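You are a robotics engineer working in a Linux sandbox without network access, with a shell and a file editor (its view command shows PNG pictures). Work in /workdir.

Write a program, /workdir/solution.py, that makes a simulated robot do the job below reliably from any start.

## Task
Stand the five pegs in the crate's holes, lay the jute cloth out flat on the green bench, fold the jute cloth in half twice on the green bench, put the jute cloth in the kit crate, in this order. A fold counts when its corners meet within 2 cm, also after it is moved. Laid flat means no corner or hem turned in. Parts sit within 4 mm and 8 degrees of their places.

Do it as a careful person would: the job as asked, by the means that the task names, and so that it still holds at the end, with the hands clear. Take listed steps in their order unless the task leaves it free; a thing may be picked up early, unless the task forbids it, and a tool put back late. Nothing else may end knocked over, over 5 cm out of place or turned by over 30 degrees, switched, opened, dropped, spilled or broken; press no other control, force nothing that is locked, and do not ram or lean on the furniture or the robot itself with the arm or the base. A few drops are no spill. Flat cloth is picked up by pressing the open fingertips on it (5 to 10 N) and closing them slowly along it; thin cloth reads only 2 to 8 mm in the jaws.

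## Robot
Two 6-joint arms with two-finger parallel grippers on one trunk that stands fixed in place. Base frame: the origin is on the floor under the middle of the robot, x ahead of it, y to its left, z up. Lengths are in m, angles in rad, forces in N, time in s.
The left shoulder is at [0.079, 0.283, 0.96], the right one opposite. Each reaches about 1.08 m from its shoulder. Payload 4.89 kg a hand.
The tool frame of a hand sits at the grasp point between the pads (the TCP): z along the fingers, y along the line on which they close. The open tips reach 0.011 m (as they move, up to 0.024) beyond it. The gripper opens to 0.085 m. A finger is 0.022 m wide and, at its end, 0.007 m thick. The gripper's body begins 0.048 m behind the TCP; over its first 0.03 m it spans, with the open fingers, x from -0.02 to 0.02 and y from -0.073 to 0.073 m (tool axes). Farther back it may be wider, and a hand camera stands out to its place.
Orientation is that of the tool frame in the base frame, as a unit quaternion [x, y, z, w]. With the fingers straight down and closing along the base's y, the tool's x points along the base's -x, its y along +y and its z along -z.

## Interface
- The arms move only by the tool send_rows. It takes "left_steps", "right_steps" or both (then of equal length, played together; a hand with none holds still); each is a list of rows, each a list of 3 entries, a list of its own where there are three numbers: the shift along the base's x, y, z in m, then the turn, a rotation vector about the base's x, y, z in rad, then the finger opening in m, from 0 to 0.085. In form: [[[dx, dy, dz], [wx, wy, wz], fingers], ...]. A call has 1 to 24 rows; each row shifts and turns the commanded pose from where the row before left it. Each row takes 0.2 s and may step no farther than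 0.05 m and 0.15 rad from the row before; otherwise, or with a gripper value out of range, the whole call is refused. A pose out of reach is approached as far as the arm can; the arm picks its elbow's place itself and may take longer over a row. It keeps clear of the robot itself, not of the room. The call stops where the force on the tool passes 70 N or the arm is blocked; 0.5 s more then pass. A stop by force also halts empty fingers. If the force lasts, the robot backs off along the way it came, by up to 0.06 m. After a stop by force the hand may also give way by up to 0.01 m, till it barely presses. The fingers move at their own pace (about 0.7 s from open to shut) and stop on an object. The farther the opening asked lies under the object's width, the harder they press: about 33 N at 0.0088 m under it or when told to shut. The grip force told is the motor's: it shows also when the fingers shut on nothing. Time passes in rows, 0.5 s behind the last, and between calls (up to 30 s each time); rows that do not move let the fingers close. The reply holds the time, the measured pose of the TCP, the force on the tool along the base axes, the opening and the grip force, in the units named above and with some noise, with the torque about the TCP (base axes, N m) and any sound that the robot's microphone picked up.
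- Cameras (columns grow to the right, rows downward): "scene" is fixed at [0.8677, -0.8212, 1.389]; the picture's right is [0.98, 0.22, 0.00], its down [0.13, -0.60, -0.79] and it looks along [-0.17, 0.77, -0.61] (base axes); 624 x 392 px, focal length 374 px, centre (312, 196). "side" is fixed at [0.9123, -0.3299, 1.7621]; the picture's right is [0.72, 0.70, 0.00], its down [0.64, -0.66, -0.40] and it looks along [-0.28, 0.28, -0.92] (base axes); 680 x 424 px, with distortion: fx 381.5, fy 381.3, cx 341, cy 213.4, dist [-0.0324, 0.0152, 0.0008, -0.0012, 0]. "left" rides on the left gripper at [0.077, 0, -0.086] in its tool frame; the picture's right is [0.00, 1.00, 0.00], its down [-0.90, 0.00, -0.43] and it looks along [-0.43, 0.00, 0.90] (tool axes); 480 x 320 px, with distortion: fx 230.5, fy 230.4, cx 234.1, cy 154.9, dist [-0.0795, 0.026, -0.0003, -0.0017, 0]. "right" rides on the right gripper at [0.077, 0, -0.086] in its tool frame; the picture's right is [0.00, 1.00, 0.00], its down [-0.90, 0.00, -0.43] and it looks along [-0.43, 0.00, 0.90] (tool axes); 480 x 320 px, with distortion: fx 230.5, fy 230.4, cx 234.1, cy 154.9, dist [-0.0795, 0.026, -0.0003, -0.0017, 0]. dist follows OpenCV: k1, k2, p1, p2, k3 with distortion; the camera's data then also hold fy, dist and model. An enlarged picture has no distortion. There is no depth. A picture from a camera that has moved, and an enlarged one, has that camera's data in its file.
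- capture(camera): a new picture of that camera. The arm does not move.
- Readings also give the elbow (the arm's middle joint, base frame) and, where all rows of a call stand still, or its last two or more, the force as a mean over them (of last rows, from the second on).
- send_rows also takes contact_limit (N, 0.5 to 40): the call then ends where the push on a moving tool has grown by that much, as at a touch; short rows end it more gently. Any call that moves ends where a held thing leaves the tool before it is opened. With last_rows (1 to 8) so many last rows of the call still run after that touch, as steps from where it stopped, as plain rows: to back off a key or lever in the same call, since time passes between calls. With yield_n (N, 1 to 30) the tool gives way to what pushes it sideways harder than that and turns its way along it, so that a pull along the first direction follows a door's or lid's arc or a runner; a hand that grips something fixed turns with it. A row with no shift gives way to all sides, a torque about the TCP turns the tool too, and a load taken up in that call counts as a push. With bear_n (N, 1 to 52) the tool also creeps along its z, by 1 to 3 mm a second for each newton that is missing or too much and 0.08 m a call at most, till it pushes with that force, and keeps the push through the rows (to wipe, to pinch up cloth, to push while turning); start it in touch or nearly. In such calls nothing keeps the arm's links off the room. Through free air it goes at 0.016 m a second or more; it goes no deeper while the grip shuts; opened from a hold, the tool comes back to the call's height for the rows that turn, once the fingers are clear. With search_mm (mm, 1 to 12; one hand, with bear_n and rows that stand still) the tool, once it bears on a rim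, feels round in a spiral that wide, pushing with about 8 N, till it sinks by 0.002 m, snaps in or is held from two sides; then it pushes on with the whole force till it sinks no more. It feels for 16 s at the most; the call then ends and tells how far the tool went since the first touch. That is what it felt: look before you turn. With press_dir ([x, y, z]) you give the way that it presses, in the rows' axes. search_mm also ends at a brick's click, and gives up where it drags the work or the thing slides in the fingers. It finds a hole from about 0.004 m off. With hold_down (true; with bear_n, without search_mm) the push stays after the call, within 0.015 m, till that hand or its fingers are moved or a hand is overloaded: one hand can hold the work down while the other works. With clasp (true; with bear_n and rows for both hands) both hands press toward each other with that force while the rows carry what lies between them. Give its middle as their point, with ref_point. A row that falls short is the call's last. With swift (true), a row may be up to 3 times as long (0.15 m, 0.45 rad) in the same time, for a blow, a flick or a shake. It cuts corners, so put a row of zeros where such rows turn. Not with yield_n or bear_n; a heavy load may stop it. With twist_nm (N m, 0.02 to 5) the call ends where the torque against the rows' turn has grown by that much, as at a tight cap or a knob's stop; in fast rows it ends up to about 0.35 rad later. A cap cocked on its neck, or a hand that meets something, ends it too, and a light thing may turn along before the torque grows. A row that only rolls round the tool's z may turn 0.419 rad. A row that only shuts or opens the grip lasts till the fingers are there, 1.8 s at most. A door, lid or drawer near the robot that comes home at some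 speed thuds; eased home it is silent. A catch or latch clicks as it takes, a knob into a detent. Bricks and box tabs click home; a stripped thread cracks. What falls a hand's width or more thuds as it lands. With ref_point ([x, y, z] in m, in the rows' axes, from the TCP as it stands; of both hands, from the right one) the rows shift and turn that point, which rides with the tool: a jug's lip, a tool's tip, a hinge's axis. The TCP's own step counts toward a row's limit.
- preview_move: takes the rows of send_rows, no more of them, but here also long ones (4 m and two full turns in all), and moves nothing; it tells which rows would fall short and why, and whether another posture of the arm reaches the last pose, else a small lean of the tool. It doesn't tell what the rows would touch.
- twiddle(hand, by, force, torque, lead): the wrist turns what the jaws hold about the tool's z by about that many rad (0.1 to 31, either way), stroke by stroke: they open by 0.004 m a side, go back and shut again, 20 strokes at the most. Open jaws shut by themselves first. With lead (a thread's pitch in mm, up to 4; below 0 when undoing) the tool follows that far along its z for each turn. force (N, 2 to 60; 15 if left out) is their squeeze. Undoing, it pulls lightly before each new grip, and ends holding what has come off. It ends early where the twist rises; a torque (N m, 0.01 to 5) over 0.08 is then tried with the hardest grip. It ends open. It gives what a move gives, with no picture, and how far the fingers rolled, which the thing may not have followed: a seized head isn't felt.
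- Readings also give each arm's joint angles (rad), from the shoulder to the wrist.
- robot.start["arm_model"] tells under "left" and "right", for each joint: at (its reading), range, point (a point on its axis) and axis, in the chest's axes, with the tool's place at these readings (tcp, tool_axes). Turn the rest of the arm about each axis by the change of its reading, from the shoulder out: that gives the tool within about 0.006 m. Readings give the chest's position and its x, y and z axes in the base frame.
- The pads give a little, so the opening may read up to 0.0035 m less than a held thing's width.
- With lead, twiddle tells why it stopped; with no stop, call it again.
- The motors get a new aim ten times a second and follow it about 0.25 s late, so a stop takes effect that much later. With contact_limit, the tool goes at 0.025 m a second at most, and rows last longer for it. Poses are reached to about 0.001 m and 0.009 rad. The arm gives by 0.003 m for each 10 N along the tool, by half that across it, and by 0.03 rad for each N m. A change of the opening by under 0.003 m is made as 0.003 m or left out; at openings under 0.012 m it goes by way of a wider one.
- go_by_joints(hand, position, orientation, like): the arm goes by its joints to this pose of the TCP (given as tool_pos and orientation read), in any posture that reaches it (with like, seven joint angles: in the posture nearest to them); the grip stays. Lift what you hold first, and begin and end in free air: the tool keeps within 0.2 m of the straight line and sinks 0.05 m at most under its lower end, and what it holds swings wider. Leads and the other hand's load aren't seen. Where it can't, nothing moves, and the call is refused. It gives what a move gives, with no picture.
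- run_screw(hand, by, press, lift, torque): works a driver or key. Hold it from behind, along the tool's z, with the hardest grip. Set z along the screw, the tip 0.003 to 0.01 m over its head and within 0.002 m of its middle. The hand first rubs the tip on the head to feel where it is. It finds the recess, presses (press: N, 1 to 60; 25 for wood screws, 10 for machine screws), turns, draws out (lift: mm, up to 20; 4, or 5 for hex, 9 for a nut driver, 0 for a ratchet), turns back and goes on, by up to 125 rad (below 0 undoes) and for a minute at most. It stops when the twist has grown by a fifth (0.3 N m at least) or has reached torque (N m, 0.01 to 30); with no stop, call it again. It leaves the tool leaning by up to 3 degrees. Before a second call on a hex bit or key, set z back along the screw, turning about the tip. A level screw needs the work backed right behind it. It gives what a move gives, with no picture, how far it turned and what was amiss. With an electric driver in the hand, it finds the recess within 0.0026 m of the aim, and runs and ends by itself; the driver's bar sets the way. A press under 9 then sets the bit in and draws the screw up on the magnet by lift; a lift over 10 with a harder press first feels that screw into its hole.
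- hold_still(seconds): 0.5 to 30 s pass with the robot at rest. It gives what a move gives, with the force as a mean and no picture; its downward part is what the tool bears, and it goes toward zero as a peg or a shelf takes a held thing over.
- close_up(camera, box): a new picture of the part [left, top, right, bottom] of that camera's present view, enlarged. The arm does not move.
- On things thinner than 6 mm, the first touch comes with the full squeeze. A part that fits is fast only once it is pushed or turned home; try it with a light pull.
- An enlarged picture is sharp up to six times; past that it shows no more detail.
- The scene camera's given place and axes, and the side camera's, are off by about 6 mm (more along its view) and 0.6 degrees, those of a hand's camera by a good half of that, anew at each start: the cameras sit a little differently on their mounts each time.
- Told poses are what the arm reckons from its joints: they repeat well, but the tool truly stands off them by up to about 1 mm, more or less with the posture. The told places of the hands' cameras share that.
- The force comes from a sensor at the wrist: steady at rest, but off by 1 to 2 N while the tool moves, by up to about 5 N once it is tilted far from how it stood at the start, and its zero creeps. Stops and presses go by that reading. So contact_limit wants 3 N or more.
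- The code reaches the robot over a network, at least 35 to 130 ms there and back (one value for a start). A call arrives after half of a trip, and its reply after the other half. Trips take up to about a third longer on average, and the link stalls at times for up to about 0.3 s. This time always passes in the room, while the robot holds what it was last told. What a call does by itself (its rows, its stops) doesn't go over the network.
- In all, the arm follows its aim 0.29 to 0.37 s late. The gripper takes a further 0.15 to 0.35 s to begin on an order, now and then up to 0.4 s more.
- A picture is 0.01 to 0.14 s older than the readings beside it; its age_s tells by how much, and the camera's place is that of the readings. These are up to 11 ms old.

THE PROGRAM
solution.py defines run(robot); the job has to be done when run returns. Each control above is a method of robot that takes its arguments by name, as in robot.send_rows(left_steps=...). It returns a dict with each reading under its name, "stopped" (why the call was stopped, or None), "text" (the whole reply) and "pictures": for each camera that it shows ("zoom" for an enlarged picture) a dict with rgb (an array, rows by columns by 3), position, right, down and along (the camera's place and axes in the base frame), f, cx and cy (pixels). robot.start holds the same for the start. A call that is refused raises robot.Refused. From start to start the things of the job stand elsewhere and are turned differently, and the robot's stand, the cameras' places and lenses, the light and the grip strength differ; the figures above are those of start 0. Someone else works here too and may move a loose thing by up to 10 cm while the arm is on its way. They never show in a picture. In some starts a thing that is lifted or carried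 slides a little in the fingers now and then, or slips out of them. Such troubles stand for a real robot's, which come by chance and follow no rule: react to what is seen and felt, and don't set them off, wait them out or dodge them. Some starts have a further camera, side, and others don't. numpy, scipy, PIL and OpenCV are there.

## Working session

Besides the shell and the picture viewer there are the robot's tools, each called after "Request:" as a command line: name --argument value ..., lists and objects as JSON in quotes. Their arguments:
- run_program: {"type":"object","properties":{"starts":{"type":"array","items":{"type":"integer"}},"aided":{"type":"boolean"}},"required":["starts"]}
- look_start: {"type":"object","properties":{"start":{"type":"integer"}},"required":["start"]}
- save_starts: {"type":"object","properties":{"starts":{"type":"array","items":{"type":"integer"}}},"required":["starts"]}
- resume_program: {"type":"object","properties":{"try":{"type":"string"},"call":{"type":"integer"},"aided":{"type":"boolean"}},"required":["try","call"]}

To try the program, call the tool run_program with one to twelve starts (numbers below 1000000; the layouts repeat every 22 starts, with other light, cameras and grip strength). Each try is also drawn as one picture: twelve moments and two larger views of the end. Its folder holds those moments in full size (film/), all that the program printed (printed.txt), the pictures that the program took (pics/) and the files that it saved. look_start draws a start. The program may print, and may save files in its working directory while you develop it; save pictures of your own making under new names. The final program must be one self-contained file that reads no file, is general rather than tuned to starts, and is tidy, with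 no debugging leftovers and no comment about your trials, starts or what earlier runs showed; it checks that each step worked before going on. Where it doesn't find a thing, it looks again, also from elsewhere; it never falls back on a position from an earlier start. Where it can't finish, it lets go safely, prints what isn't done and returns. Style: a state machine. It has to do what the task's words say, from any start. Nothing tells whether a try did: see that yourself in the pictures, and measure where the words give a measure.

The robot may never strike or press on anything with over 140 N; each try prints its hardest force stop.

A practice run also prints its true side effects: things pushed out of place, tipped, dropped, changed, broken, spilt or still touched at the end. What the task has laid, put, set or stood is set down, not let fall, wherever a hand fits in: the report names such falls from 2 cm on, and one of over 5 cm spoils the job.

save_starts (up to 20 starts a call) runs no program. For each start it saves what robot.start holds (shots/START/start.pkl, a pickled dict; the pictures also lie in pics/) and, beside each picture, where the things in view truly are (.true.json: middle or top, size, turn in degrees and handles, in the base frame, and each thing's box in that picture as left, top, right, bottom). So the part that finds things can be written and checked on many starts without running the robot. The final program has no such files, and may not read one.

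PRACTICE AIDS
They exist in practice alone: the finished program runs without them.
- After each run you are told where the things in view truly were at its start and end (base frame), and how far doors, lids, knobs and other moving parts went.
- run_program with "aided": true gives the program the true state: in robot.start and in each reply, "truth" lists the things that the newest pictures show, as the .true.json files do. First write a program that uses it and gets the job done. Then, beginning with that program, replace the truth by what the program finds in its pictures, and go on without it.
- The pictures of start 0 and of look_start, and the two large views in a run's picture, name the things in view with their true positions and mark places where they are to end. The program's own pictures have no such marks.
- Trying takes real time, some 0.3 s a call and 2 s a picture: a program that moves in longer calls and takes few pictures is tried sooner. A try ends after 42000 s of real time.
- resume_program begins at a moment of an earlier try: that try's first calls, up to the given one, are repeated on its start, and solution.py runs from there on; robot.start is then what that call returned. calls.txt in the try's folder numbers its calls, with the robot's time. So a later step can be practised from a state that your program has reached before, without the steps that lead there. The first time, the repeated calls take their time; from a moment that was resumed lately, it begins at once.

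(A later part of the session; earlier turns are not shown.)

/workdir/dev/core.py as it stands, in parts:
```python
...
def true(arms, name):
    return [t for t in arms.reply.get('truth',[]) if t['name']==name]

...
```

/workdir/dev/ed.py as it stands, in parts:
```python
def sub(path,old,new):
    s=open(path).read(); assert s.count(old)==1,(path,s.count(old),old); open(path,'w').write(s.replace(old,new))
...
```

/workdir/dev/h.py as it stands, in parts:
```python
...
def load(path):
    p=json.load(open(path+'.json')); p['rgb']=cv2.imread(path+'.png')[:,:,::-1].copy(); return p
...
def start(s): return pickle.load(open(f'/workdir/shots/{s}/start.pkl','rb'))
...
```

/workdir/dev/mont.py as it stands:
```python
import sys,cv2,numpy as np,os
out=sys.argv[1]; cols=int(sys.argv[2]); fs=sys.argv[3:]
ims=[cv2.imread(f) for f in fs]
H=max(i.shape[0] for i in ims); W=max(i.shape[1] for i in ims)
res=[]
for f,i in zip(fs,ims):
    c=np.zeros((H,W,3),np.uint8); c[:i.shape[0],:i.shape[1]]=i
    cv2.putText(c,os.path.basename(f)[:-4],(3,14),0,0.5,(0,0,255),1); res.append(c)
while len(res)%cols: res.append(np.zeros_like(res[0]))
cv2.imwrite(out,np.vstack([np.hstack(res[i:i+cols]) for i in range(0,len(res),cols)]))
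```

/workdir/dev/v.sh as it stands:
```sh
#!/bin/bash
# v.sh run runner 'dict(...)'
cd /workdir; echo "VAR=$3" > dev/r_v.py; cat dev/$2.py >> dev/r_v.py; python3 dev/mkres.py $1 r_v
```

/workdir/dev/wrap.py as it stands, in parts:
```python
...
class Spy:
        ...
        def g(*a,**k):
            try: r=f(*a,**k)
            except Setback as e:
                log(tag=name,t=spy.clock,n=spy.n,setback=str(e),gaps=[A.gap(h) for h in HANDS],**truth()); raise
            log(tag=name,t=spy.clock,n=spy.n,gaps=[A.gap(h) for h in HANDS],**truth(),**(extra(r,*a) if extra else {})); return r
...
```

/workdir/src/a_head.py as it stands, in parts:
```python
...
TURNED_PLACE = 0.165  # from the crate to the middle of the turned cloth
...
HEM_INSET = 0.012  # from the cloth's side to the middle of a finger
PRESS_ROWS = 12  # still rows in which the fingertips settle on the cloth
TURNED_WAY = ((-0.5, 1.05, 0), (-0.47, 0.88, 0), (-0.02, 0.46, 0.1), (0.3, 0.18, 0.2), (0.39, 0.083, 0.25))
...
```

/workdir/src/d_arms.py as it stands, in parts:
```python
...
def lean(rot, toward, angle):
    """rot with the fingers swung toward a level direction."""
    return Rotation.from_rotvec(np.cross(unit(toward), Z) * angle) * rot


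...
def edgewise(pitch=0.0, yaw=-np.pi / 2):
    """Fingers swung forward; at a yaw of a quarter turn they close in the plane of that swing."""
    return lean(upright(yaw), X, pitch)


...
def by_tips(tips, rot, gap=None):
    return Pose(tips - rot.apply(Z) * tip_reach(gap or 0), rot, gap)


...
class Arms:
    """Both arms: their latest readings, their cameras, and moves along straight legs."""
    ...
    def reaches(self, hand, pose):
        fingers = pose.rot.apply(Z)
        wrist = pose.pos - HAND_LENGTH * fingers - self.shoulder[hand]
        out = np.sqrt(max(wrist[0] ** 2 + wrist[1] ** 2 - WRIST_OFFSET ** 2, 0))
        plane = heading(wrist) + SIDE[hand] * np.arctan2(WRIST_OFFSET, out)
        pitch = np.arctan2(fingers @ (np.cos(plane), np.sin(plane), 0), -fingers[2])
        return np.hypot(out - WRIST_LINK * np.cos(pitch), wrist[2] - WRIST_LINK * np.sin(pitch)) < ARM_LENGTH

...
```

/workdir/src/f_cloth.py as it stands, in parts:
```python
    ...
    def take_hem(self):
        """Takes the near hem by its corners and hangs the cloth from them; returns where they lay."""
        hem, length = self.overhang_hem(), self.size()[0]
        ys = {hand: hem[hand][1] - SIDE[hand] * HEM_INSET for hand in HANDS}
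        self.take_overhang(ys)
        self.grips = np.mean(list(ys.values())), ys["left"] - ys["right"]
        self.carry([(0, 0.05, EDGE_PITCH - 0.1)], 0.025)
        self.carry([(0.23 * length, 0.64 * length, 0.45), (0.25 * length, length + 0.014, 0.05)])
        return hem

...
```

```bash
cd /workdir && cat src_bak_040/f_cloth.py | sed -n 1,260p; cat dev/cs.py dev/of.py dev/q.py dev/zm.sh dev/ed.py dev/lg.py
```

```text
    # ---- cloth

    def wooden_things(self):
        return self.crate, block_under(self.drawn)

    def lane(self):
        """The y of the middle of the cloth's place between crate and block."""
        crate, block = self.wooden_things()
        least, most = crate.left + CLOTH_WIDTH / 2 + 0.05, block.right - CLOTH_WIDTH / 2 - 0.025
        return np.clip(-0.01, least, most) if least < most else (least + most) / 2

    def see_cloth(self, height=0.27):
        """Looks at the cloth with a hand over each of its sides, or over its middle once it is small."""
        arms = self.arms
        middle = np.array([self.front + 0.25, self.lane(), self.top + 0.002 + 0.002 * max(self.folds, 0)])
        sides = {"right": -CLOTH_WIDTH / 4} if self.folds == 2 else {"left": 0.17, "right": -0.17}
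        arms.move(**self.resting() | {hand: arms.reaching(hand, middle + (-0.17, y, height), lean(upright(0), X, -0.15),
                                                          FULL_GAP) for hand, y in sides.items()})
        self.cloth = find_cloth([arms.look(hand) for hand in sides], level_grid(middle, 0.33, 0.42), self.wooden_things())
        return near_hem(self.cloth)

    def judge_cloth(self):
        """Measures the cloth and goes on with what its shape calls for."""
        self.see_cloth()
        lengths, widths, missing = measure_cloth(self.cloth)
        overhanging = self.cloth[:, 0].min() < self.front + 0.002
        for folds, (length, width) in enumerate(CLOTH_SHAPES[:self.folds + 1]):
            slack = 0.03 if folds else 0.015
            if np.allclose(widths, width, atol=slack) and lengths.max() < length + slack:
                if overhanging and lengths.min() > length - 0.09:
                    self.folds = folds
                    return self.draw_onto_bench
                if lengths.min() > length - slack and missing < slack * 0.7:
                    self.folds, self.done = folds, 2 + folds
                    return (self.fold_once, self.fold_twice, self.stow)[folds]
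        self.folds, self.done = -1, 1
        return self.spread

    def slide(self, strokes, rots, gap=0.0):
        """Presses the fingertips on the cloth and takes it along; strokes holds each hand's start and end."""
        arms = self.arms
        poses = {hand: by_tips(at(strokes[hand][0], self.top + 0.009), rots[hand], gap) for hand in strokes}
        arms.follow({hand: [shifted(pose, 0.05 * Z), pose] for hand, pose in poses.items()}, (0.045, 0.02))
        arms.follow({hand: [Pose()] * PRESS_ROWS + [Pose(arms.pos(hand) + at(end - start, 0)), Pose()]
                     for hand, (start, end) in strokes.items()}, 0.015, bear_n=6)
        arms.follow({hand: [Pose(arms.pos(hand) + 0.05 * Z)] for hand in strokes}, 0.02)

    def draw_onto_bench(self):
        arms, far = self.arms, far_corners(self.cloth)
        shift = X * max(self.front + 0.015 + CLOTH_SHAPES[self.folds][0] - min(end[0] for end in far.values()), 0.01)
        if self.folds == 2:
            spot = at((self.front + 0.12, self.cloth[:, 1].mean() - 0.02), self.top)
            self.slide({"right": (spot, spot + shift)}, {"right": upright(0)}, FULL_GAP)
            return self.judge_cloth
        spots = {hand: at(far[hand] - (0.04, SIDE[hand] * 0.03, 0), self.top) for hand in HANDS}
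        while not all(arms.reaches(hand, by_tips(spots[hand] + shift + 0.04 * Z, edgewise(SIDE[hand], pitch)))
                      for hand, pitch in (("left", 0.75), ("right", 0.5))):
            spots = {hand: spot - 0.01 * X for hand, spot in spots.items()}
        rots = {hand: arms.reaching(hand, spots[hand] + shift + 0.04 * Z, edgewise(SIDE[hand], 0.3)).rot for hand in HANDS}
        self.slide({hand: (spot, spot + shift) for hand, spot in spots.items()}, rots)
        return self.judge_cloth

    def overhang_hem(self):
        """Slides the near hem over the bench's edge, square and in the lane; returns its corners."""
        hem = near_hem(self.cloth)
        for _ in range(3):
            width = distance(*hem.values())
            if abs(width - CLOTH_WIDTH) > 0.035:
                raise Setback("the cloth's near hem does not lie free")
            across = unit(hem["left"] - hem["right"])
            inward = np.cross(across, Z) * (OVERHANG + 0.016)
            self.slide({hand: (hem[hand] + inward - SIDE[hand] * 0.023 * across,
                               at((self.front + 0.016, self.lane() + SIDE[hand] * (width / 2 - 0.023)), self.top))
                        for hand in HANDS},
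                       {hand: lean(edgewise(SIDE[hand]), SIDE[hand] * Y, 0.1) for hand in HANDS})
            hem = self.see_cloth(0.2)
            if all(0.012 < self.front - end[0] < OVERHANG + 0.009 for end in hem.values()):
                return hem
        raise Setback("the cloth does not slide over the bench's edge")

    def take_overhang(self, ys, sides=SIDE):
        """Brings a finger up under the overhanging cloth and closes the other one down on it."""
        def jaw(hand, x, z, gap):
            rot = edgewise(sides[hand], EDGE_PITCH)
            lower_tip = np.array([self.front + x, ys[hand], self.top + z])
            return by_tips(lower_tip + gap / 2 * np.array([np.cos(EDGE_PITCH), 0, np.sin(EDGE_PITCH)]), rot, gap)

        way = ((-0.045, 0.03), (-0.045, -0.035), (-0.01, -0.034), (-0.003, -0.02), (-0.003, -0.003))
        self.arms.follow({hand: [jaw(hand, x, z, 0.06) for x, z in way] for hand in ys},
                         (0.045, 0.025, 0.015, 0.012, 0.012))
        gaps = (0.06, 0.048, 0.036, 0.024, 0.013, 0, 0)
        self.arms.follow({hand: [jaw(hand, *way[-1], was)._replace(gap=gap) for was, gap in zip(gaps, gaps[1:])]
                          for hand in ys})
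        for hand in ys:
            self.arms.confirm_grip(hand, 0.0007, 0.012)

    def take_hem(self):
        """Takes the near hem by its corners and hangs the cloth with its lower end over the front edge."""
        hem = self.overhang_hem()
        ys = {hand: hem[hand][1] - SIDE[hand] * HEM_INSET for hand in HANDS}
        self.take_overhang(ys)
        self.carry(ys, [(0, 0.05, EDGE_PITCH - 0.1)], 0.025)
        self.carry(ys, [(0.1, 0.28, 0.45), (0.11, 0.45, 0.05), (-0.05, 0.45, 0), (-0.05, 0.37, 0), (0.05, 0.33, 0)])
        return hem, ys

    def carry(self, ys, way, step=0.045):
        """Moves the held hem; way lists its distance from the front edge, its height and the least pitch."""
        self.arms.follow({hand: [self.arms.reaching(hand, (self.front + x, ys[hand], self.top + z),
                                                    edgewise(SIDE[hand], pitch)) for x, z, pitch in way]
                          for hand in HANDS}, step)

    def spread(self):
        """Drags the hanging cloth over the front edge and lays it down toward the back of the bench."""
        arms = self.arms
        _, ys = self.take_hem()
        end = CLOTH_LENGTH - 0.014
        while not all(arms.reaches(hand, by_tips(np.array([self.front + end + 0.015, ys[hand], self.top + 0.04]),
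                                                 edgewise(SIDE[hand], 0.6))) for hand in HANDS):
            end -= 0.005
        self.carry(ys, [(end - 0.08, 0.08, 0.3), (end, 0.028, 0.5)], (0.045, 0.025))
        arms.follow({hand: [Pose(gap=0.03)] for hand in HANDS})
        self.carry(ys, [(end + 0.03, 0.06, 0.5), (end - 0.1, 0.2, 0.3)], (0.02, 0.045))
        self.folds = 0
        return self.judge_cloth

    def fold_once(self):
        """Lays the lower half of the hanging cloth on the bench and brings the held hem back onto the free one."""
        arms = self.arms
        hem, ys = self.take_hem()
        self.carry(ys, [(0.3, 0.22, 0.3), (0.27, 0.15, 0.2), (0.13, 0.1, 0.25), (0.13, 0.1, 0.25)],
                   (0.035, 0.03, 0.03, 0.03))
        free = {}
        for hand in HANDS:
            points = level_grid(np.array([self.front + 0.02, hem[hand][1], self.top + 0.002]), 0.08, 0.06)
            free[hand] = corner(find_cloth([arms.look(hand)], points, self.wooden_things()), -X, SIDE[hand] * Y)
        self.lay_hem(hem, free)
        self.folds = 1
        return self.judge_cloth

    def lay_hem(self, taken, places):
        """Lays the held corners, which were taken where taken says, on those places and lets go."""
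        arms, paths = self.arms, {}
        across = unit(places["left"] - places["right"])
        inward = np.cross(across, Z)
        for hand in HANDS:
            spot = places[hand] + inward * (self.front + 0.006 - taken[hand][0]) - SIDE[hand] * HEM_INSET * across
            rot = upright(heading(inward) + SIDE[hand] * np.pi / 2)
            paths[hand] = [by_tips(at(spot + inward * x, self.top + z), lean(rot, inward, pitch))
                           for x, z, pitch in ((0.02, 0.04, 0.6), (0, 0.018, 0.8))]
        arms.follow(paths, (0.03, 0.02))
        arms.follow({hand: [Pose(gap=0.015), Pose(arms.pos(hand) + (-0.035, 0, 0.01)),
                            Pose(arms.pos(hand) + (-0.05, 0, 0.14))] for hand in HANDS}, (0.02, 0.02, 0.045))

    def lay_again(self):
        """Hangs the once folded cloth from its four corners and lays it down afresh."""
        self.see_cloth()
        hem, ys = self.take_hem()
        self.carry(ys, [(0.26, 0.26, 0.2), (0.25, 0.2, 0.2), (0.13, 0.1, 0.25)], (0.035, 0.02, 0.03))
        self.lay_hem(hem, {hand: hem[hand] + 0.045 * X for hand in HANDS})
        return self.judge_cloth

    @staticmethod
    def pinch_pose(spot):
        return by_tips(spot + (0, 0.004 - PINCH_GAPS[0] / 2, 0.008), lean(upright(0), -Y, 0.05), PINCH_GAPS[0])

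    def pinch_crease(self, hand, spot):
        """Pinches up both layers at the cloth's left side, the inner finger staying put."""
        arms, down = self.arms, self.pinch_pose(spot)
        arms.follow({hand: [shifted(down, 0.06 * Z), shifted(down, 0.03 * Z), down]}, (0.045, 0.03, 0.02))
        closing = [Pose(arms.pos(hand) - Y * (PINCH_GAPS[0] - was) / 2, gap=gap)
                   for was, gap in zip(PINCH_GAPS, PINCH_GAPS[1:])]
        arms.follow({hand: [Pose()] * PRESS_ROWS + closing + [Pose()] * 2}, bear_n=9)
        arms.confirm_grip(hand, 0.0007, 0.02)

    def fold_twice(self):
        """Lays the left half on the right one; the hand that holds its two near corners rolls over with them."""
        arms = self.arms
        hem = self.overhang_hem()
        far = far_corners(self.cloth)
        crease = far["left"] - 0.014 * X
        roller, pincher = HANDS if arms.reaches("right", shifted(self.pinch_pose(crease), 0.08 * Z)) else HANDS[::-1]
        arms.move(**{pincher: arms.reaching(pincher, far[pincher] + 0.15 * Z, upright(0), PINCH_GAPS[0])})
        self.take_overhang({roller: hem["left"][1] - HEM_INSET}, {roller: 1})
        self.pinch_crease(pincher, crease)
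        start = {hand: arms.tips(hand) for hand in HANDS}
        end = {roller: np.array([start[roller][0] + 0.007 + hem["right"][0] - hem["left"][0],
                                 hem["right"][1] + HEM_INSET + 0.001, 0]),
               pincher: far["right"] + (-0.008, 0.033, 0)}
        paths = {hand: [] for hand in HANDS}
        for part, height, roll, pitch in FOLD_ARC:
            spot = {hand: start[hand] + part * (end[hand] - start[hand]) for hand in HANDS}
            rot = edgewise(1, pitch) * Rotation.from_rotvec(Z * np.pi * roll)
            paths[roller].append(by_tips(at(spot[roller], self.top + height), rot))
            paths[pincher].append(arms.reaching(pincher, at(spot[pincher], self.top + 0.017 + 0.87 * height), upright(0)))
        home = {roller: by_tips(at(start[roller] + 0.035 * X, self.top + 0.018), edgewise(1, 0.8)),
                pincher: Pose(arms.pos(pincher) + 0.005 * Z, arms.rot(pincher))}
        self.way_back = {hand: [*paths[hand][:0:-1], shifted(home[hand], 0.025 * Z), home[hand]] for hand in HANDS}
        arms.follow(paths, 0.03)
        self.way_back = {}
        near, far = arms.pos(roller), arms.tips(pincher)
        arms.follow({roller: [Pose(gap=0.015), Pose(near + (-0.04, 0, 0.012)), Pose(near + (-0.05, 0, 0.12))],
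                     pincher: [Pose(gap=0.045), *(arms.reaching(pincher, far + shift, upright(0), 0.045)
                                                  for shift in ((0, -0.02, 0.04), (0, 0, 0.15)))]}, (0.02, 0.02, 0.045))
        arms.move(left=Pose(arms.pos("left") + 0.3 * Y, pitched(X, 0.5)))
        self.folds = 2
        return self.smooth_corner

    def smooth_corner(self):
        """Strokes the corner that was pinched down flat on the one beneath it."""
        arms = self.arms
        self.see_cloth()
        spot = at(far_corners(self.cloth)["right"] - 0.012 * X, self.top)
        way = ((0.035, 0.08), (0.035, 0.025), (0.018, 0.018), (0.008, 0.008))
        arms.follow({"right": [arms.reaching("right", spot + (0, y, z), upright(0), 0) for y, z in way]},
                    (0.045, 0.03, 0.01, 0.006))
        arms.follow({"right": [Pose()] * PRESS_ROWS}, bear_n=12)
        arms.follow({"right": [Pose(arms.pos("right") + 0.06 * Z)]}, 0.01)
        return self.judge_cloth

    def stow(self):
        """Takes the folded cloth where its four corners meet, hangs it, and lays it down across the crate."""
        arms = self.arms
        for _ in range(3):
            near = corner(self.cloth, -X, -Y)
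            spot = near + (0.05, 0.06, 0)
            self.slide({"right": (spot, at((self.front + 0.025, spot[1]), self.top))}, {"right": upright(0)}, FULL_GAP)
            self.see_cloth(0.2)
            near = corner(self.cloth, -X, -Y)
            if self.front - near[0] > 0.014:
                break
        else:
            raise Setback("the cloth does not slide over the bench's edge")
        self.empty_crate = self.read_crate()
        arms.move(right=Pose(near + (-0.03, 0, 0.2), edgewise(1, 0.6)))
        self.take_overhang({"right": near[1] + 0.018}, {"right": 1})
        crate, grip = self.crate, at(arms.tips("right"), self.top)
        size, held = np.array([CLOTH_LENGTH, CLOTH_WIDTH, 0]) / 2, at(grip - near, 0)
        turn = Rotation.from_euler("z", heading(crate.along))
        length, out = np.linalg.norm(size - held), unit(size - held)
        end, lay = crate.floor + turn.apply(held - size / 2 + 0.011 * X), turn.apply(out)

        def poses(origin, way, stations, turn=Rotation.identity()):
            return [arms.reaching("right", origin + way * along + Z * up, turn * edgewise(1, pitch))
                    for along, up, pitch in stations]

        lift = poses(grip, out, ((0, 0.04, 1.06), (0.1, 0.18, 0.52), (0.17, length + 0.03, 0.25),
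                                 (0.2, length + 0.07, 0.25)))
        lower = poses(end, lay, ((length + 0.012, length + 0.06, 0.25), (length + 0.012, length + 0.015, 0.25),
                                 (length - 0.03, length - 0.025, 0.25), (0.09, 0.11, 0.25), (0.02, 0.045, 0),
                                 (0.005, 0.018, 0)), turn)
        arms.follow({"right": lift + lower[:1]}, (0.02, 0.035, 0.035, 0.035, 0.03))
        arms.follow({"right": lower[1:]}, (0.02, 0.02, 0.03, 0.02, 0.02))
        arms.follow({"right": [Pose(gap=0.035), Pose(arms.pos("right") + 0.05 * Z), Pose(arms.pos("right") + 0.18 * Z)]},
                    (0.02, 0.02, 0.045))
        return self.check_crate

    def check_crate(self):
        """The job is done when the cloth lies within the crate's walls and the pegs still stand."""
        view, crate = self.read_crate(), self.crate
        inside = newly_covered(self.empty_crate, view, level_grid(crate.floor, 0.135, 0.11))
"""corner spread per stage"""
import sys,json,glob,os,numpy as np
from itertools import combinations
for d in sorted(sum([glob.glob(f'/workdir/runs/{a}*') for a in sys.argv[1:]],[])):
    out=[]
    for l in open(d+'/log.jsonl'):
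        e=json.loads(l); t=e.get('tag')
        if t in('fold_once','fold_twice','smooth_corner','draw_onto_bench','take_overhang','check_crate','see_cloth') and e.get('C'):
            C=np.array(e['C'])*1000; o=e['open']
            if t=='see_cloth' and o<0.35: out.append('%d'%max(np.linalg.norm(a-b) for a,b in combinations(C,2)))
            elif t=='see_cloth' and 0.4<o<0.54 and np.linalg.norm(C[0]-C[3])<60: out.append('%d/%d'%(np.linalg.norm(C[0]-C[3]),np.linalg.norm(C[1]-C[2])))
            elif t=='check_crate': out.append('END %d'%max(np.linalg.norm(a-b) for a,b in combinations(C,2)))
            elif t in('fold_once','fold_twice','smooth_corner','draw_onto_bench'): out.append(t[:6]+t[-1])
    print(os.path.basename(d),' '.join(out))
"""offsets of the top two corners from the bottom two, per stage"""
import sys,json,glob,os,numpy as np
for d in sorted(sum([glob.glob(f'/workdir/runs/{a}*') for a in sys.argv[1:]],[])):
    out=[];
    for l in open(d+'/log.jsonl'):
        e=json.loads(l); t=e.get('tag')
        if t in('take_overhang','check_crate','see_cloth','mark') and e.get('C') and e['open']<0.35:
            C=np.array(e['C'])*1000; b=(C[1]+C[2])/2
            out.append('%s[%+3d%+3d|%+3d%+3d]'%(t[0],*(C[0]-b)[:2],*(C[3]-b)[:2])+('g%.1f'%(e['gaps'][1]*1000) if t[0]=='t' else '')+('w%d'%(e['near']['left'][1]*1000-b[1]) if t[0]=='s' and len(out)==0 else ''))
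    print(os.path.basename(d)[9:],' '.join(out))
"""the quarter at each look after fold 2"""
exec(open('/workdir/dev/h.py').read())
ims=[]
for d in sys.argv[1:]:
    E=entries(d); lane=[e['lane'] for e in E if 'lane' in e][0]; front=E[0]['front']
    cr=Crate(np.array([e for e in E if e.get('tag')=='read_crate' and 'holes' in e][-1]['holes']))
    last=max(int(b[:3]) for a,b in pairs(d))
    F=[os.path.basename(f)[:-4] for f in sorted(glob.glob(f'/workdir/runs/{d}/pics/*_right.png'))]
    F=[f for f in F if int(f[:3])>last]
    for f in F[:4]: ims.append(rect(d,f,(front+0.105,lane-0.1,0.748),0.16,0.125,1.15))
    ims.append(rect(d,F[-1],cr.floor+0.005*Z,0.16,0.125,1.15))
    print(d,[ (e['gaps']) for e in E if e.get('tag')=='pinch_crease'])
tile(ims,5)
#!/bin/bash
# zm.sh run cols : montage of zooms
cd /workdir; python3 dev/mont.py /tmp/m.png ${2:-3} runs/$1/pics/*zoom.png; python3 -c "
import cv2;i=cv2.imread('/tmp/m.png');s=min(1,1500/i.shape[1]);cv2.imwrite('/tmp/m.png',cv2.resize(i,None,fx=s,fy=s,interpolation=cv2.INTER_AREA))"
def sub(path,old,new):
    s=open(path).read(); assert s.count(old)==1,(path,s.count(old),old); open(path,'w').write(s.replace(old,new))
def between(path,a,b,new):
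    s=open(path).read(); assert s.count(a)==1,(path,a); i=s.index(a); j=s.index(b,i+1) if b else len(s); open(path,'w').write(s[:i]+new+s[j:])
import sys,json,numpy as np
np.set_printoptions(precision=1,suppress=True,linewidth=220)
d=sys.argv[1]; tags=sys.argv[2:]
for l in open(f'runs/{d}/log.jsonl'):
    e=json.loads(l); tag=e.get('tag','odd')
    if tags and tag not in tags: continue
    s=f"{e['t']:6.1f} n{e['n']:3d} {tag}"
    if tag=='odd': print(s,[o[:150] for o in e['odd']]); continue
    s+=f" gaps {np.array(e['gaps'])*1000}"
    if tag=='bear': s+=f" f {np.array(e['f']).ravel()} p {np.array(e['p']).ravel()*1000}"
    if 'setback' in e: s+=' SETBACK '+e['setback']
    cr=e.get('crate')
    if 'holes' in e and cr:
        a=np.radians(cr[3]+90); c,sn=np.cos(a),np.sin(a)
        H=np.array([[cr[0]+c*-0.1435-sn*k*0.048,cr[1]+sn*-0.1435+c*k*0.048] for k in range(-2,3)])
        s+=f" holeerr {((np.array(e['holes'])[:,:2]-H)*1000)[[0,4]].ravel()} free {e.get('free')}"
    if tag=='survey' and 'top' in e: s+=f" top {e['top']} front {e['front']} cams {[ (np.array(v)[:6]*1000).round(1).tolist() for v in e['cams'].values()]}"
    if 'peg' in e:
        P=np.array(e['peg']); T=np.array(e['pegs']); 
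        if len(T):
            m=P[0]+(P[1]-P[0])*0.475; k=np.argmin(np.linalg.norm(T[:,:3]-m,axis=1)); s+=f" peg {P.ravel()*1000} miderr {(m-T[k,:3])*1000} tilt {T[k,3]}"
    if cr: s+=f" crate {np.array(cr[:2])*1000} {cr[3]}"
    if 'near' in e:
        s+=f" near {np.array([e['near'][h][:2] for h in ('left','right')]).ravel()*1000} far {np.array([e['far'][h][:2] for h in ('left','right')]).ravel()*1000} lane {e['lane']} area {e['area']}"
    if 'sizes' in e: s+=f" sizes {np.array(e['sizes'])*1000} -> {e['next']}"
    if 'free' in e and tag=='fold_once': s+=f" free {np.array([e['free'][h][:2] for h in ('left','right')]).ravel()*1000}"
    if 'tips' in e: s+=f" {e['name']} tips {np.array(e['tips']).ravel()*1000}"
    if tag in('mark','see_cloth','take_overhang','spread','fold_once','fold_twice','fold','turn_cloth','stow','check_crate','pinch_crease','draw_onto_bench') and e['C']: s+=f"\n            C {(np.array(e['C'])*1000).round().astype(int).tolist()} open {e['open']}"
    print(s)
```

```bash
cd /workdir && cat > /tmp/e.py <<'EOF'
exec(open('/workdir/dev/ed.py').read())
F='/workdir/src/f_cloth.py'; A='/workdir/src/a_head.py'
sub(A,"PRESS_ROWS = 12","HEM_STRETCH = 0.006  # by which the hands draw a held hem taut\nPRESS_ROWS = 12")
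sub(F,'ys["left"] - ys["right"]\n','ys["left"] - ys["right"] + HEM_STRETCH\n')
EOF
python3 /tmp/e.py; cat dev/mkres.py; dev/v.sh 040_start58 r_n 'dict(stage=1,n=7,z="turn_cloth")'
```

```text
"""usage: mkres.py run runner  -> solution.py with the job's knowledge from that run's log"""
import sys,json,glob,numpy as np
d,runner=sys.argv[1:3]
E=[json.loads(l) for l in open(f'/workdir/runs/{d}/log.jsonl')]
sv=[e for e in E if e.get('tag')=='survey'][0]
holes=[e for e in E if e.get('tag')=='read_crate' and 'holes' in e][-1]['holes']
drawn=[e['peg'][0] for e in E if e.get('tag')=='take_peg' and 'peg' in e and abs(e['peg'][0][2]-e['peg'][1][2])>0.09]
src=''.join(open(f).read() for f in sorted(glob.glob('/workdir/src/[a-z]_*.py')))+open('/workdir/dev/wrap.py').read()
src+=f'''
def restored(robot):
    import pickle
    robot.start.setdefault('arm_model',{{'left':{{'point':[[0.06,0.42,0]]}},'right':{{'point':[[0.06,-0.42,0]]}}}})
    job,spy=spied(robot); A=job.arms
    job.top,job.front={sv['top']},{sv['front']}; job.crate=Crate(np.array({holes})); job.drawn=[np.array(p) for p in {drawn}]
    A.cameras={{h:(np.array(c[:6]),np.array(c[6:])) for h,c in {sv['cams']}.items()}}
    A.asked={{h:0 if A.gap(h)<0.012 else min(round(A.gap(h)*200)/200,FULL_GAP) for h in HANDS}}; job.done=1
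    log(tag='survey',t=0,n=0,gaps=[0,0],top=job.top,front=job.front,cams={sv['cams']})
    log(tag='read_crate',t=0,n=0,gaps=[0,0],holes=job.crate.holes)
    return job,spy
'''
open('/workdir/solution.py','w').write(src+open(f'/workdir/dev/{runner}.py').read())
```

Request:
resume_program --try "040_start58" --call 197 --aided true

```text
start 58: the program ran to its end; ended at 368 s after 27 calls; force stops 0; side effects: none; picture: runs/046_start58/film.png
truly, at the start (base frame, m): ground peg middle [0.74, 0.243, 0.798], turned -95.0 degrees; ground peg middle [0.78, 0.288, 0.798], turned -95.0 degrees; ground peg middle [0.812, 0.237, 0.798], turned -95.0 degrees; ground peg middle [0.852, 0.282, 0.798], turned -95.0 degrees; ground peg middle [0.884, 0.231, 0.798], turned -95.0 degrees; jute cloth middle [0.746, -0.001, 0.743], its own corners [[0.603, 0.159, 0.741], [0.603, -0.185, 0.742], [0.635, -0.084, 0.742], [0.745, 0.069, 0.743]], 54% lying open; green bench top [0.86, -0.01, 0.74], turned -90.0 degrees; kit crate top [0.839, -0.37, 0.745], turned -90.0 degrees; peg block middle [0.816, 0.264, 0.757], turned -95.0 degrees; kit crate middle [0.82, -0.37, 0.76], turned -90.0 degrees
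truly, at the end (base frame, m): ground peg middle [0.673, -0.465, 0.798], turned 101.0 degrees; ground peg middle [0.672, -0.323, 0.798], turned 97.0 degrees; ground peg middle [0.674, -0.418, 0.798], turned 101.0 degrees; ground peg middle [0.674, -0.274, 0.798], turned 96.0 degrees; ground peg middle [0.674, -0.371, 0.798], turned 100.0 degrees; jute cloth middle [0.785, -0.066, 0.743], its own corners [[0.606, 0.031, 0.746], [0.951, 0.035, 0.759], [0.948, 0.037, 0.745], [0.598, 0.035, 0.741]], 51% lying open; green bench top [0.86, -0.01, 0.74], turned -90.0 degrees; kit crate top [0.835, -0.371, 0.745], turned -90.0 degrees; kit crate middle [0.816, -0.371, 0.76], turned -90.0 degrees; peg block middle [0.816, 0.264, 0.757], turned -95.0 degrees
spread the cloth's near hem does not lie free
```

```bash
cd /workdir && python3 dev/lg.py 046_start58 | cut -c1-260; dev/zm.sh 046_start58 3
```

```text
   0.0 n  0 survey gaps [0 0] top 0.7396409060574294 front 0.5843182382555394 cams [[-0.9, -2.5, 1.8, 0.0, 0.0, 3.6], [0.7, -0.2, -2.9, 0.0, 0.0, -6.1]]
   0.0 n  0 read_crate gaps [0 0]
 324.9 n  3 see_cloth gaps [85.1 84.7] crate [ 816. -371.] -90.0 near [ 602.4  174.3  602.6 -186.8] far [ 819.3  166.   822.3 -191. ] lane -0.01 area 74571
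            C [[606, 174, 741], [606, -182, 741], [604, -181, 742], [608, 172, 745]] open 0.51
 324.9 n  3 judge_cloth gaps [85.1 84.7] crate [ 816. -371.] -90.0 sizes [217.  219.8 361.1 357.    5.1] -> turn_cloth
 333.1 n  5 bear gaps [0. 0.] f [ 1.5 -0.4  5.6  2.3  0.1  6.5] p [ 601.8  148.2  765.7  601.7 -168.   766.3]
 337.9 n  9 see_cloth gaps [85.1 84.7] crate [ 816. -371.] -90.0 near [ 567.5  171.3  565.2 -185.7] far [ 779.3  163.   781.3 -194. ] lane -0.01 area 71879
            C [[568, 170, 731], [566, -185, 734], [564, -184, 735], [567, 169, 738]] open 0.51
 345.8 n 11 take_overhang gaps [2.2 2.2] crate [ 816. -371.] -90.0
            C [[561, 168, 752], [561, -183, 752], [558, -182, 754], [563, 167, 752]] open 0.52
 347.0 n 14 mark gaps [2.2 2.2]  tips [ 582.5  161.9  783.2  582.7 -176.1  782.5]
            C [[563, 170, 795], [562, -185, 794], [560, -184, 797], [564, 169, 795]] open 0.49
 349.8 n 16 mark gaps [2.2 2.2]  tips [ 639.3  162.5  971.5  639.3 -176.8  972.3]
            C [[638, 171, 996], [638, -185, 997], [639, -184, 998], [639, 169, 993]] open 0.08
 353.4 n 18 mark gaps [2.2 2.2]  tips [ 607.7 -193.6  968.5  945.6 -194.3  968.9]
            C [[596, -194, 991], [951, -195, 995], [947, -194, 995], [595, -193, 987]] open 0.09
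 357.8 n 20 mark gaps [2.2 2.2]  tips [607.5   1.1 758.1 944.7   1.3 756.9]
            C [[592, 6, 776], [942, 7, 783], [938, 8, 781], [591, 6, 772]] open 0.44
 364.2 n 23 turn_cloth gaps [19.6 20.4]
            C [[606, 31, 746], [951, 35, 759], [948, 37, 745], [598, 35, 741]] open 0.51
 367.0 n 26 see_cloth gaps [84.7 85.1] crate [ 816. -371.] -90.0 near [ 595.3   35.4  611.4 -187.5] far [ 967.3   31.8  979.3 -162.2] lane -0.085 area 76313
            C [[606, 31, 746], [951, 35, 759], [948, 37, 745], [598, 35, 741]] open 0.51
 367.0 n 26 judge_cloth gaps [84.7 85.1] crate [ 816. -371.] -90.0 sizes [372.  368.8 223.5 194.4   5. ] -> spread
 367.0 n 26 spread gaps [84.7 85.1] SETBACK the cloth's near hem does not lie free crate [ 816. -371.] -90.0
            C [[606, 31, 746], [951, 35, 759], [948, 37, 745], [598, 35, 741]] open 0.51
```

View /tmp/m.png

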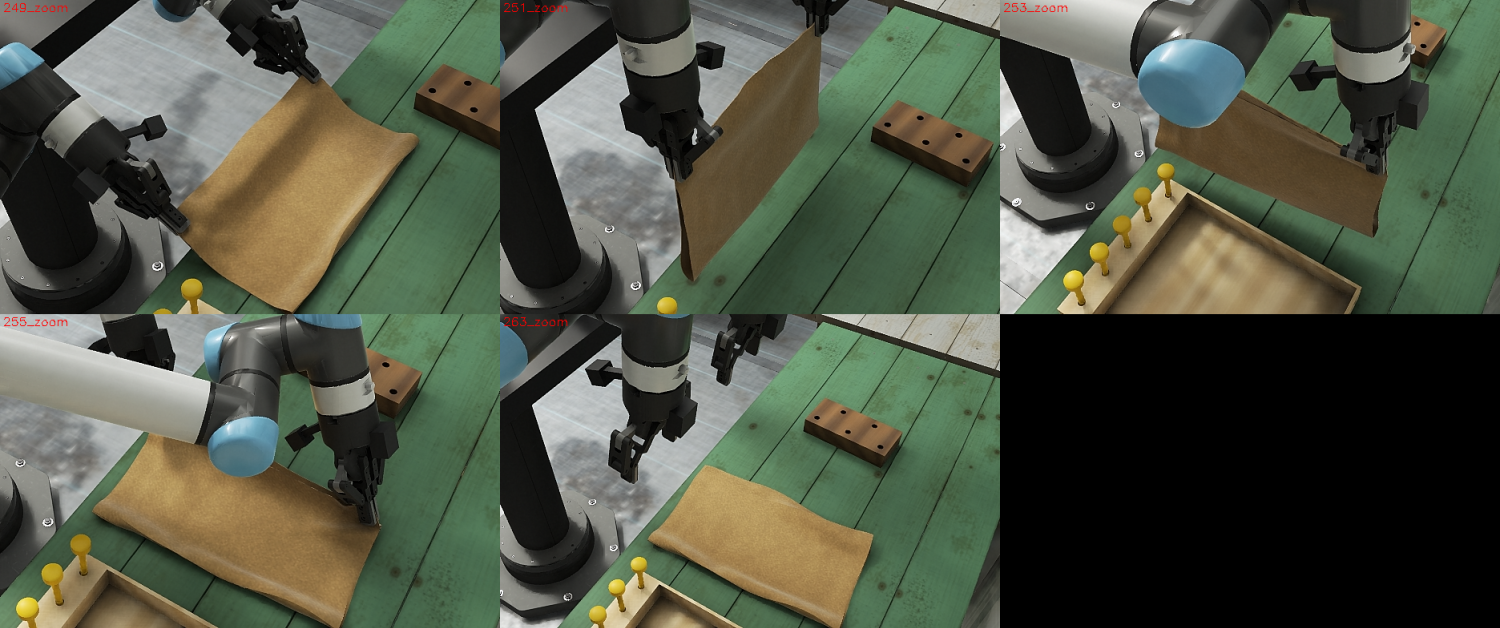

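```bash
cd /workdir && python3 -c "
import pickle,numpy as np,glob
for s in (0,1,8,14,21):
    d=pickle.load(open(f'shots/{s}/start.pkl','rb'))
    m=d['arm_model']['right']; print(s,d['chest position'],np.round(m['point'][:3],3).tolist())
"; tail -30 runs/046_start58/calls.txt | cut -c1-200; cat dev/kin.py | head -60
```

```text
0 [0.0, -0.0001, 0.96] [[0.06, -0.42, 0.0], [0.021, -0.288, 0.0], [0.021, -0.288, 0.0]]
1 [0.0, 0.0, 0.9599] [[0.06, -0.42, 0.0], [0.038, -0.284, 0.0], [0.038, -0.284, 0.0]]
8 [-0.0, 0.0001, 0.9601] [[0.06, -0.42, 0.0], [0.019, -0.288, 0.0], [0.019, -0.288, 0.0]]
14 [-0.0001, -0.0002, 0.9598] [[0.06, -0.42, 0.0], [0.038, -0.284, 0.0], [0.038, -0.284, 0.0]]
21 [-0.0, 0.0001, 0.9601] [[0.06, -0.42, 0.0], [0.018, -0.289, 0.0], [0.018, -0.289, 0.0]]
195 317.0 s capture
196 319.0 s send_rows
197 321.4 s send_rows
198 324.9 s send_rows
199 325.1 s capture
200 325.2 s capture
201 329.2 s send_rows
202 333.1 s send_rows
203 334.5 s send_rows
204 337.9 s send_rows
205 338.0 s capture
206 338.1 s capture
207 343.9 s send_rows
208 345.8 s send_rows
209 347.0 s send_rows
210 347.1 s capture
211 347.2 s close_up
212 349.8 s send_rows
213 349.9 s close_up
214 353.4 s send_rows
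215 353.5 s close_up
216 357.8 s send_rows
217 357.9 s close_up
218 360.3 s send_rows
219 362.0 s send_rows
220 364.2 s send_rows
221 367.0 s send_rows
222 367.1 s capture
223 367.2 s capture
224 367.5 s close_up
import numpy as np, pickle
from scipy.spatial.transform import Rotation as Rot
class Arm:
    def __init__(s, start, hand):
        m=start['arm_model'][hand]; idx=[0,1,3,4,5,6]
        s.at=np.array(m['at'])[idx]; s.rng=np.array(m['range'])[idx]
        c=np.array(start['chest position'])
        s.pt=np.array(m['point'])[idx]+c; s.ax=np.array(m['axis'])[idx]; s.ax/=np.linalg.norm(s.ax,axis=1)[:,None]
        s.tcp=np.array(m['tcp'])+c; s.R=Rot.from_matrix(np.array(m['tool_axes']).T).as_matrix()
    def fk(s,q):
        R=np.eye(3); t=np.zeros(3); P=[];A=[]
        for i in range(6):
            P.append(R@s.pt[i]+t); A.append(R@s.ax[i])
            r=Rot.from_rotvec(s.ax[i]*(q[i]-s.at[i])).as_matrix()
            t=R@(s.pt[i]-r@s.pt[i])+t; R=R@r
        return R@s.tcp+t,R@s.R,np.array(P),np.array(A)
    def ik(s,p,R,q=None):
        q=s.at.copy() if q is None else q.copy(); R=R.as_matrix()
        for it in range(100):
            x,M,P,A=s.fk(q)
            e=np.r_[p-x,0.3*Rot.from_matrix(R@M.T).as_rotvec()]
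            if np.linalg.norm(e)<1e-5: break
            J=np.vstack([np.cross(A,x-P).T,0.3*A.T])
            dq=J.T@np.linalg.solve(J@J.T+1e-4*np.eye(6),e)
            dq*=min(1,0.25/np.abs(dq).max())
            q=np.clip(q+dq,s.rng[:,0],s.rng[:,1])
        return q,np.linalg.norm(e)
```

```bash
cd /workdir && cat dev/h.py; cat dev/lay.py | head -40; python3 - <<'EOF'
import json,glob
for s in range(22):
    f=glob.glob(f'/workdir/shots/{s}/pics/*scene*.true.json')[0]
    T=json.load(open(f)); T=T['things'] if isinstance(T,dict) else T
    k=[t for t in T if t['name']=='kit crate' and 'centre' in t][0]; b=[t for t in T if t['name']=='peg block'][0]; g=[t for t in T if t['name']=='green bench'][0]
    print(s,'crate',k['centre'][:2],k['yaw'],'block',b['centre'][:2],b['yaw'],'bench',g.get('top'),g.get('size'))
EOF
```

```text
import sys,glob,json,time,pickle,os
sys.path.insert(0,'/workdir/dev')
exec(''.join(open(f).read() for f in sorted(glob.glob('/workdir/src/[a-z]_*.py'))))
np.set_printoptions(precision=2,suppress=True,linewidth=200)
from lay import layout
def load(path):
    p=json.load(open(path+'.json')); p['rgb']=cv2.imread(path+'.png')[:,:,::-1].copy(); return p
def tool_of(p):
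    A=np.array([p['right'],p['down'],p['along']]); al=unit([-0.43,0,0.9028]); A0=np.array([[0,1,0],[-al[2],0,al[0]],al])
    R=Rotation.from_matrix(A.T@A0); return np.array(p['position'])-R.apply([0.0775,0.0003,-0.0867]),R
def start(s): return pickle.load(open(f'/workdir/shots/{s}/start.pkl','rb'))
def sview(S,h):
    p=S['pictures'][h]; return View(p,mount_error(p,np.array(S[h+'_tool_pos']),Rotation.from_quat(S[h+'_orientation'])))
def tile(ims,cols,out='/tmp/m.png'):
    H=max(i.shape[0] for i in ims); W=max(i.shape[1] for i in ims); res=[]
    for i in ims:
        c=np.zeros((H,W,3),np.uint8); c[:i.shape[0],:i.shape[1]]=np.clip(i,0,255); res.append(c)
    while len(res)%cols: res.append(np.zeros_like(res[0]))
    cv2.imwrite(out,np.vstack([np.hstack(res[i:i+cols]) for i in range(0,len(res),cols)])[:,:,::-1])

def runview(d,name):
    """a View of a run's picture with that run's calibration"""
    cams=[json.loads(l) for l in open(f'/workdir/runs/{d}/log.jsonl') if '"survey"' in l][0]['cams']
    c=np.array(cams[name.split('_')[1]]); return View(load(f'/workdir/runs/{d}/pics/{name}'),c[:6],c[6:])
def entries(d): return [json.loads(l) for l in open(f'/workdir/runs/{d}/log.jsonl')]
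def pairs(d):
    """names of consecutive left/right pictures"""
    N=sorted(os.path.basename(f)[:-4] for f in glob.glob(f'/workdir/runs/{d}/pics/*.png'))
    return [(a,b) for a,b in zip(N,N[1:]) if a.endswith('left') and b.endswith('right') and int(b[:3])==int(a[:3])+1]
def rect(d,n,mid,hx,hy,scale=1):
    v=runview(d,n); g=np.array(entries(d)[0]['cams'][n.split('_')[1]][6:]); im=v.colours(level_grid(np.array(mid),hx,hy))*g
    im=im*(150/np.percentile(im,80))
    return cv2.resize(im[::-1,::-1],None,fx=scale,fy=scale,interpolation=cv2.INTER_CUBIC)
def tri(views,pix,guess):
    return optimize.least_squares(lambda p:np.concatenate([v.pixels(p)-q for v,q in zip(views,pix)]),guess,x_scale=0.001)
import json,glob,numpy as np,pickle
def things(s):
    T=[]
    for f in sorted(glob.glob(f'/workdir/shots/{s}/pics/*.true.json')): T+=json.load(open(f))['things']
    return T
def layout(s):
    T=[t for k in (s%22,s%22+22) if k<40 for t in things(k)]
    P=sorted({tuple(map(float,t['centre'])) for t in T if t['name']=='ground peg'})
    B=[t for t in T if t['name']=='peg block']
    return dict(pegs=np.array(P),block=B[0] if B else None,cloth=[t for t in T if t['name']=='jute cloth'][0],bench=[t for t in T if t['name']=='green bench'][0],crate=[t for t in T if t['name']=='kit crate' and 'centre' in t][0])
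if __name__=='__main__':
    for s in range(22):
        L=layout(s); B=L['block']
        print(s,L['bench']['top'][:2],L['crate']['centre'][:2],L['crate']['yaw'],B and (B['centre'][:2],B['yaw']),np.round(L['pegs'][:,:2]*1000).astype(int).tolist(), np.round(np.array(L['cloth']['own_corners'])[:2,:2]*1000).astype(int).tolist())
0 crate [0.82, -0.37] -90.0 block [0.739, 0.297] -82.0 bench [0.86, -0.01, 0.74] [1.27, 0.54]Traceback (most recent call last):
  File "<stdin>", line 5, in <module>
IndexError: list index out of range
```

```bash
cd /workdir && python3 dev/lay.py | cut -c1-110
```

```text
0 [0.86, -0.01] [0.82, -0.37] -90.0 ([0.739, 0.297], -82.0) [[670, 260], [699, 313], [741, 270], [770, 323], [
1 [0.91, -0.11] [0.87, -0.47] -90.0 None [[729, 130], [744, 188], [796, 157], [811, 215], [863, 184]] [[655, 8
2 [0.86, -0.01] [0.82, -0.37] -90.0 ([0.779, 0.332], -72.0) [[718, 284], [737, 340], [786, 306], [806, 363], [
3 [0.86, -0.01] [0.82, -0.37] -90.0 ([0.766, 0.336], -127.0) [[691, 360], [749, 316], [749, 376], [806, 273], 
4 [0.86, -0.01] [0.82, -0.37] -90.0 ([0.759, 0.257], -74.0) [[696, 211], [718, 267], [765, 231], [787, 287], [
5 [0.86, -0.01] [0.82, -0.37] -90.0 ([0.874, 0.338], -58.0) [[826, 277], [830, 336], [887, 315], [891, 375], [
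6 [0.86, -0.06] [0.82, -0.42] -90.0 ([0.796, 0.286], -82.0) [[727, 250], [756, 302], [798, 260], [827, 312], [
7 [0.86, -0.01] [0.82, -0.37] -90.0 ([0.793, 0.284], -69.0) [[733, 233], [750, 291], [801, 259], [818, 316], [
8 [0.86, 0.09] [0.82, -0.27] -90.0 ([0.77, 0.348], -78.0) [[704, 307], [729, 361], [774, 322], [799, 377], [84
9 [0.86, 0.04] [0.82, -0.32] -90.0 ([0.861, 0.334], -63.0) [[807, 277], [818, 336], [872, 309], [882, 368], [9
10 [0.86, -0.01] [0.82, -0.37] -90.0 ([0.793, 0.262], -109.0) [[715, 261], [764, 295], [783, 238], [832, 272],
11 [0.86, -0.01] [0.82, -0.37] -90.0 ([0.746, 0.252], -91.0) [[672, 226], [709, 274], [744, 225], [781, 273], 
12 [0.86, -0.01] [0.82, -0.37] -90.0 ([0.894, 0.259], -97.0) [[817, 242], [859, 285], [889, 233], [931, 276], 
13 [0.86, -0.01] [0.82, -0.37] -90.0 ([0.752, 0.306], -95.0) [[676, 286], [717, 330], [748, 279], [788, 324], 
14 [0.86, -0.01] [0.82, -0.37] -90.0 ([0.816, 0.264], -95.0) [[740, 243], [780, 288], [812, 237], [852, 282], 
15 [0.86, -0.01] [0.82, -0.37] -90.0 ([0.716, 0.279], -54.0) [[672, 214], [673, 274], [730, 256], [731, 316], 
16 [0.86, -0.01] [0.82, -0.37] -90.0 ([0.875, 0.268], -88.0) [[802, 238], [836, 287], [874, 241], [908, 290], 
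17 [0.86, 0.04] [0.82, -0.32] -90.0 ([0.771, 0.344], -76.0) [[707, 300], [730, 355], [776, 317], [800, 373], [
18 [0.86, -0.01] [0.82, -0.37] -90.0 ([0.888, 0.285], -76.0) [[823, 242], [846, 297], [893, 259], [916, 314], 
19 [0.86, -0.01] [0.82, -0.37] -90.0 ([0.868, 0.258], -107.0) [[790, 254], [839, 290], [859, 233], [908, 268],
20 [0.86, -0.01] [0.82, -0.37] -90.0 ([0.72, 0.321], -87.0) [[648, 292], [681, 341], [719, 295], [753, 344], [
21 [0.86, 0.09] [0.82, -0.27] -90.0 None [[624, 374], [663, 419], [695, 368], [735, 413], [767, 362]] [[669, 2
```

```bash
cd /workdir && cat > /tmp/r.py <<'EOF'
exec(open('/workdir/dev/h.py').read())
class R: start=start(0)
A=Arms(R)
for name,front,left in (('most',0.586,-0.25),('1',0.636,-0.35),('6',0.586,-0.3),('9',0.586,-0.2),('8',0.586,-0.15)):
  for margin in (0.015,0.004,-0.024):
    length,width=0.218,0.355
    place=np.array([front+margin+width/2,left+TURNED_PLACE,0.74]); out=[]
    for y,z,p in TURNED_WAY+((0.55,0.14,0.1),(0.55,0.69,0.1)):
        tips=place+length*np.array([0,y,z])+X*0.1685
        rot=Rotation.from_euler('z',np.pi/2)*edgewise(-p)
        for a in np.arange(0,1.2,0.02):
            if A.reaches('right',by_tips(tips,lean(rot,X,a))): break
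        out.append(round(a,2))
    print(name,margin,out)
EOF
python3 /tmp/r.py
```

```text
most 0.015 [np.float64(0.18), np.float64(0.14), np.float64(0.22), np.float64(0.4), np.float64(0.48), np.float64(0.48), np.float64(0.52)]
most 0.004 [np.float64(0.14), np.float64(0.1), np.float64(0.18), np.float64(0.34), np.float64(0.44), np.float64(0.42), np.float64(0.48)]
most -0.024 [np.float64(0.04), np.float64(0.02), np.float64(0.08), np.float64(0.24), np.float64(0.3), np.float64(0.3), np.float64(0.36)]
1 0.015 [np.float64(0.28), np.float64(0.24), np.float64(0.28), np.float64(0.4), np.float64(0.48), np.float64(0.46), np.float64(0.5)]
1 0.004 [np.float64(0.24), np.float64(0.2), np.float64(0.24), np.float64(0.36), np.float64(0.42), np.float64(0.4), np.float64(0.46)]
1 -0.024 [np.float64(0.14), np.float64(0.1), np.float64(0.14), np.float64(0.24), np.float64(0.3), np.float64(0.28), np.float64(0.34)]
6 0.015 [np.float64(0.14), np.float64(0.1), np.float64(0.16), np.float64(0.28), np.float64(0.36), np.float64(0.34), np.float64(0.4)]
6 0.004 [np.float64(0.1), np.float64(0.06), np.float64(0.12), np.float64(0.24), np.float64(0.3), np.float64(0.3), np.float64(0.36)]
6 -0.024 [np.float64(0.0), np.float64(0.0), np.float64(0.02), np.float64(0.12), np.float64(0.18), np.float64(0.18), np.float64(0.26)]
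9 0.015 [np.float64(0.22), np.float64(0.2), np.float64(0.32), np.float64(0.54), np.float64(0.7), np.float64(0.66), np.float64(0.7)]
9 0.004 [np.float64(0.2), np.float64(0.16), np.float64(0.28), np.float64(0.48), np.float64(0.62), np.float64(0.6), np.float64(0.64)]
9 -0.024 [np.float64(0.1), np.float64(0.06), np.float64(0.16), np.float64(0.36), np.float64(0.46), np.float64(0.44), np.float64(0.5)]
8 0.015 [np.float64(0.3), np.float64(0.26), np.float64(0.42), np.float64(0.8), np.float64(1.18), np.float64(1.18), np.float64(1.18)]
8 0.004 [np.float64(0.26), np.float64(0.22), np.float64(0.38), np.float64(0.7), np.float64(1.18), np.float64(1.18), np.float64(0.92)]
8 -0.024 [np.float64(0.16), np.float64(0.12), np.float64(0.26), np.float64(0.52), np.float64(0.68), np.float64(0.66), np.float64(0.7)]
```

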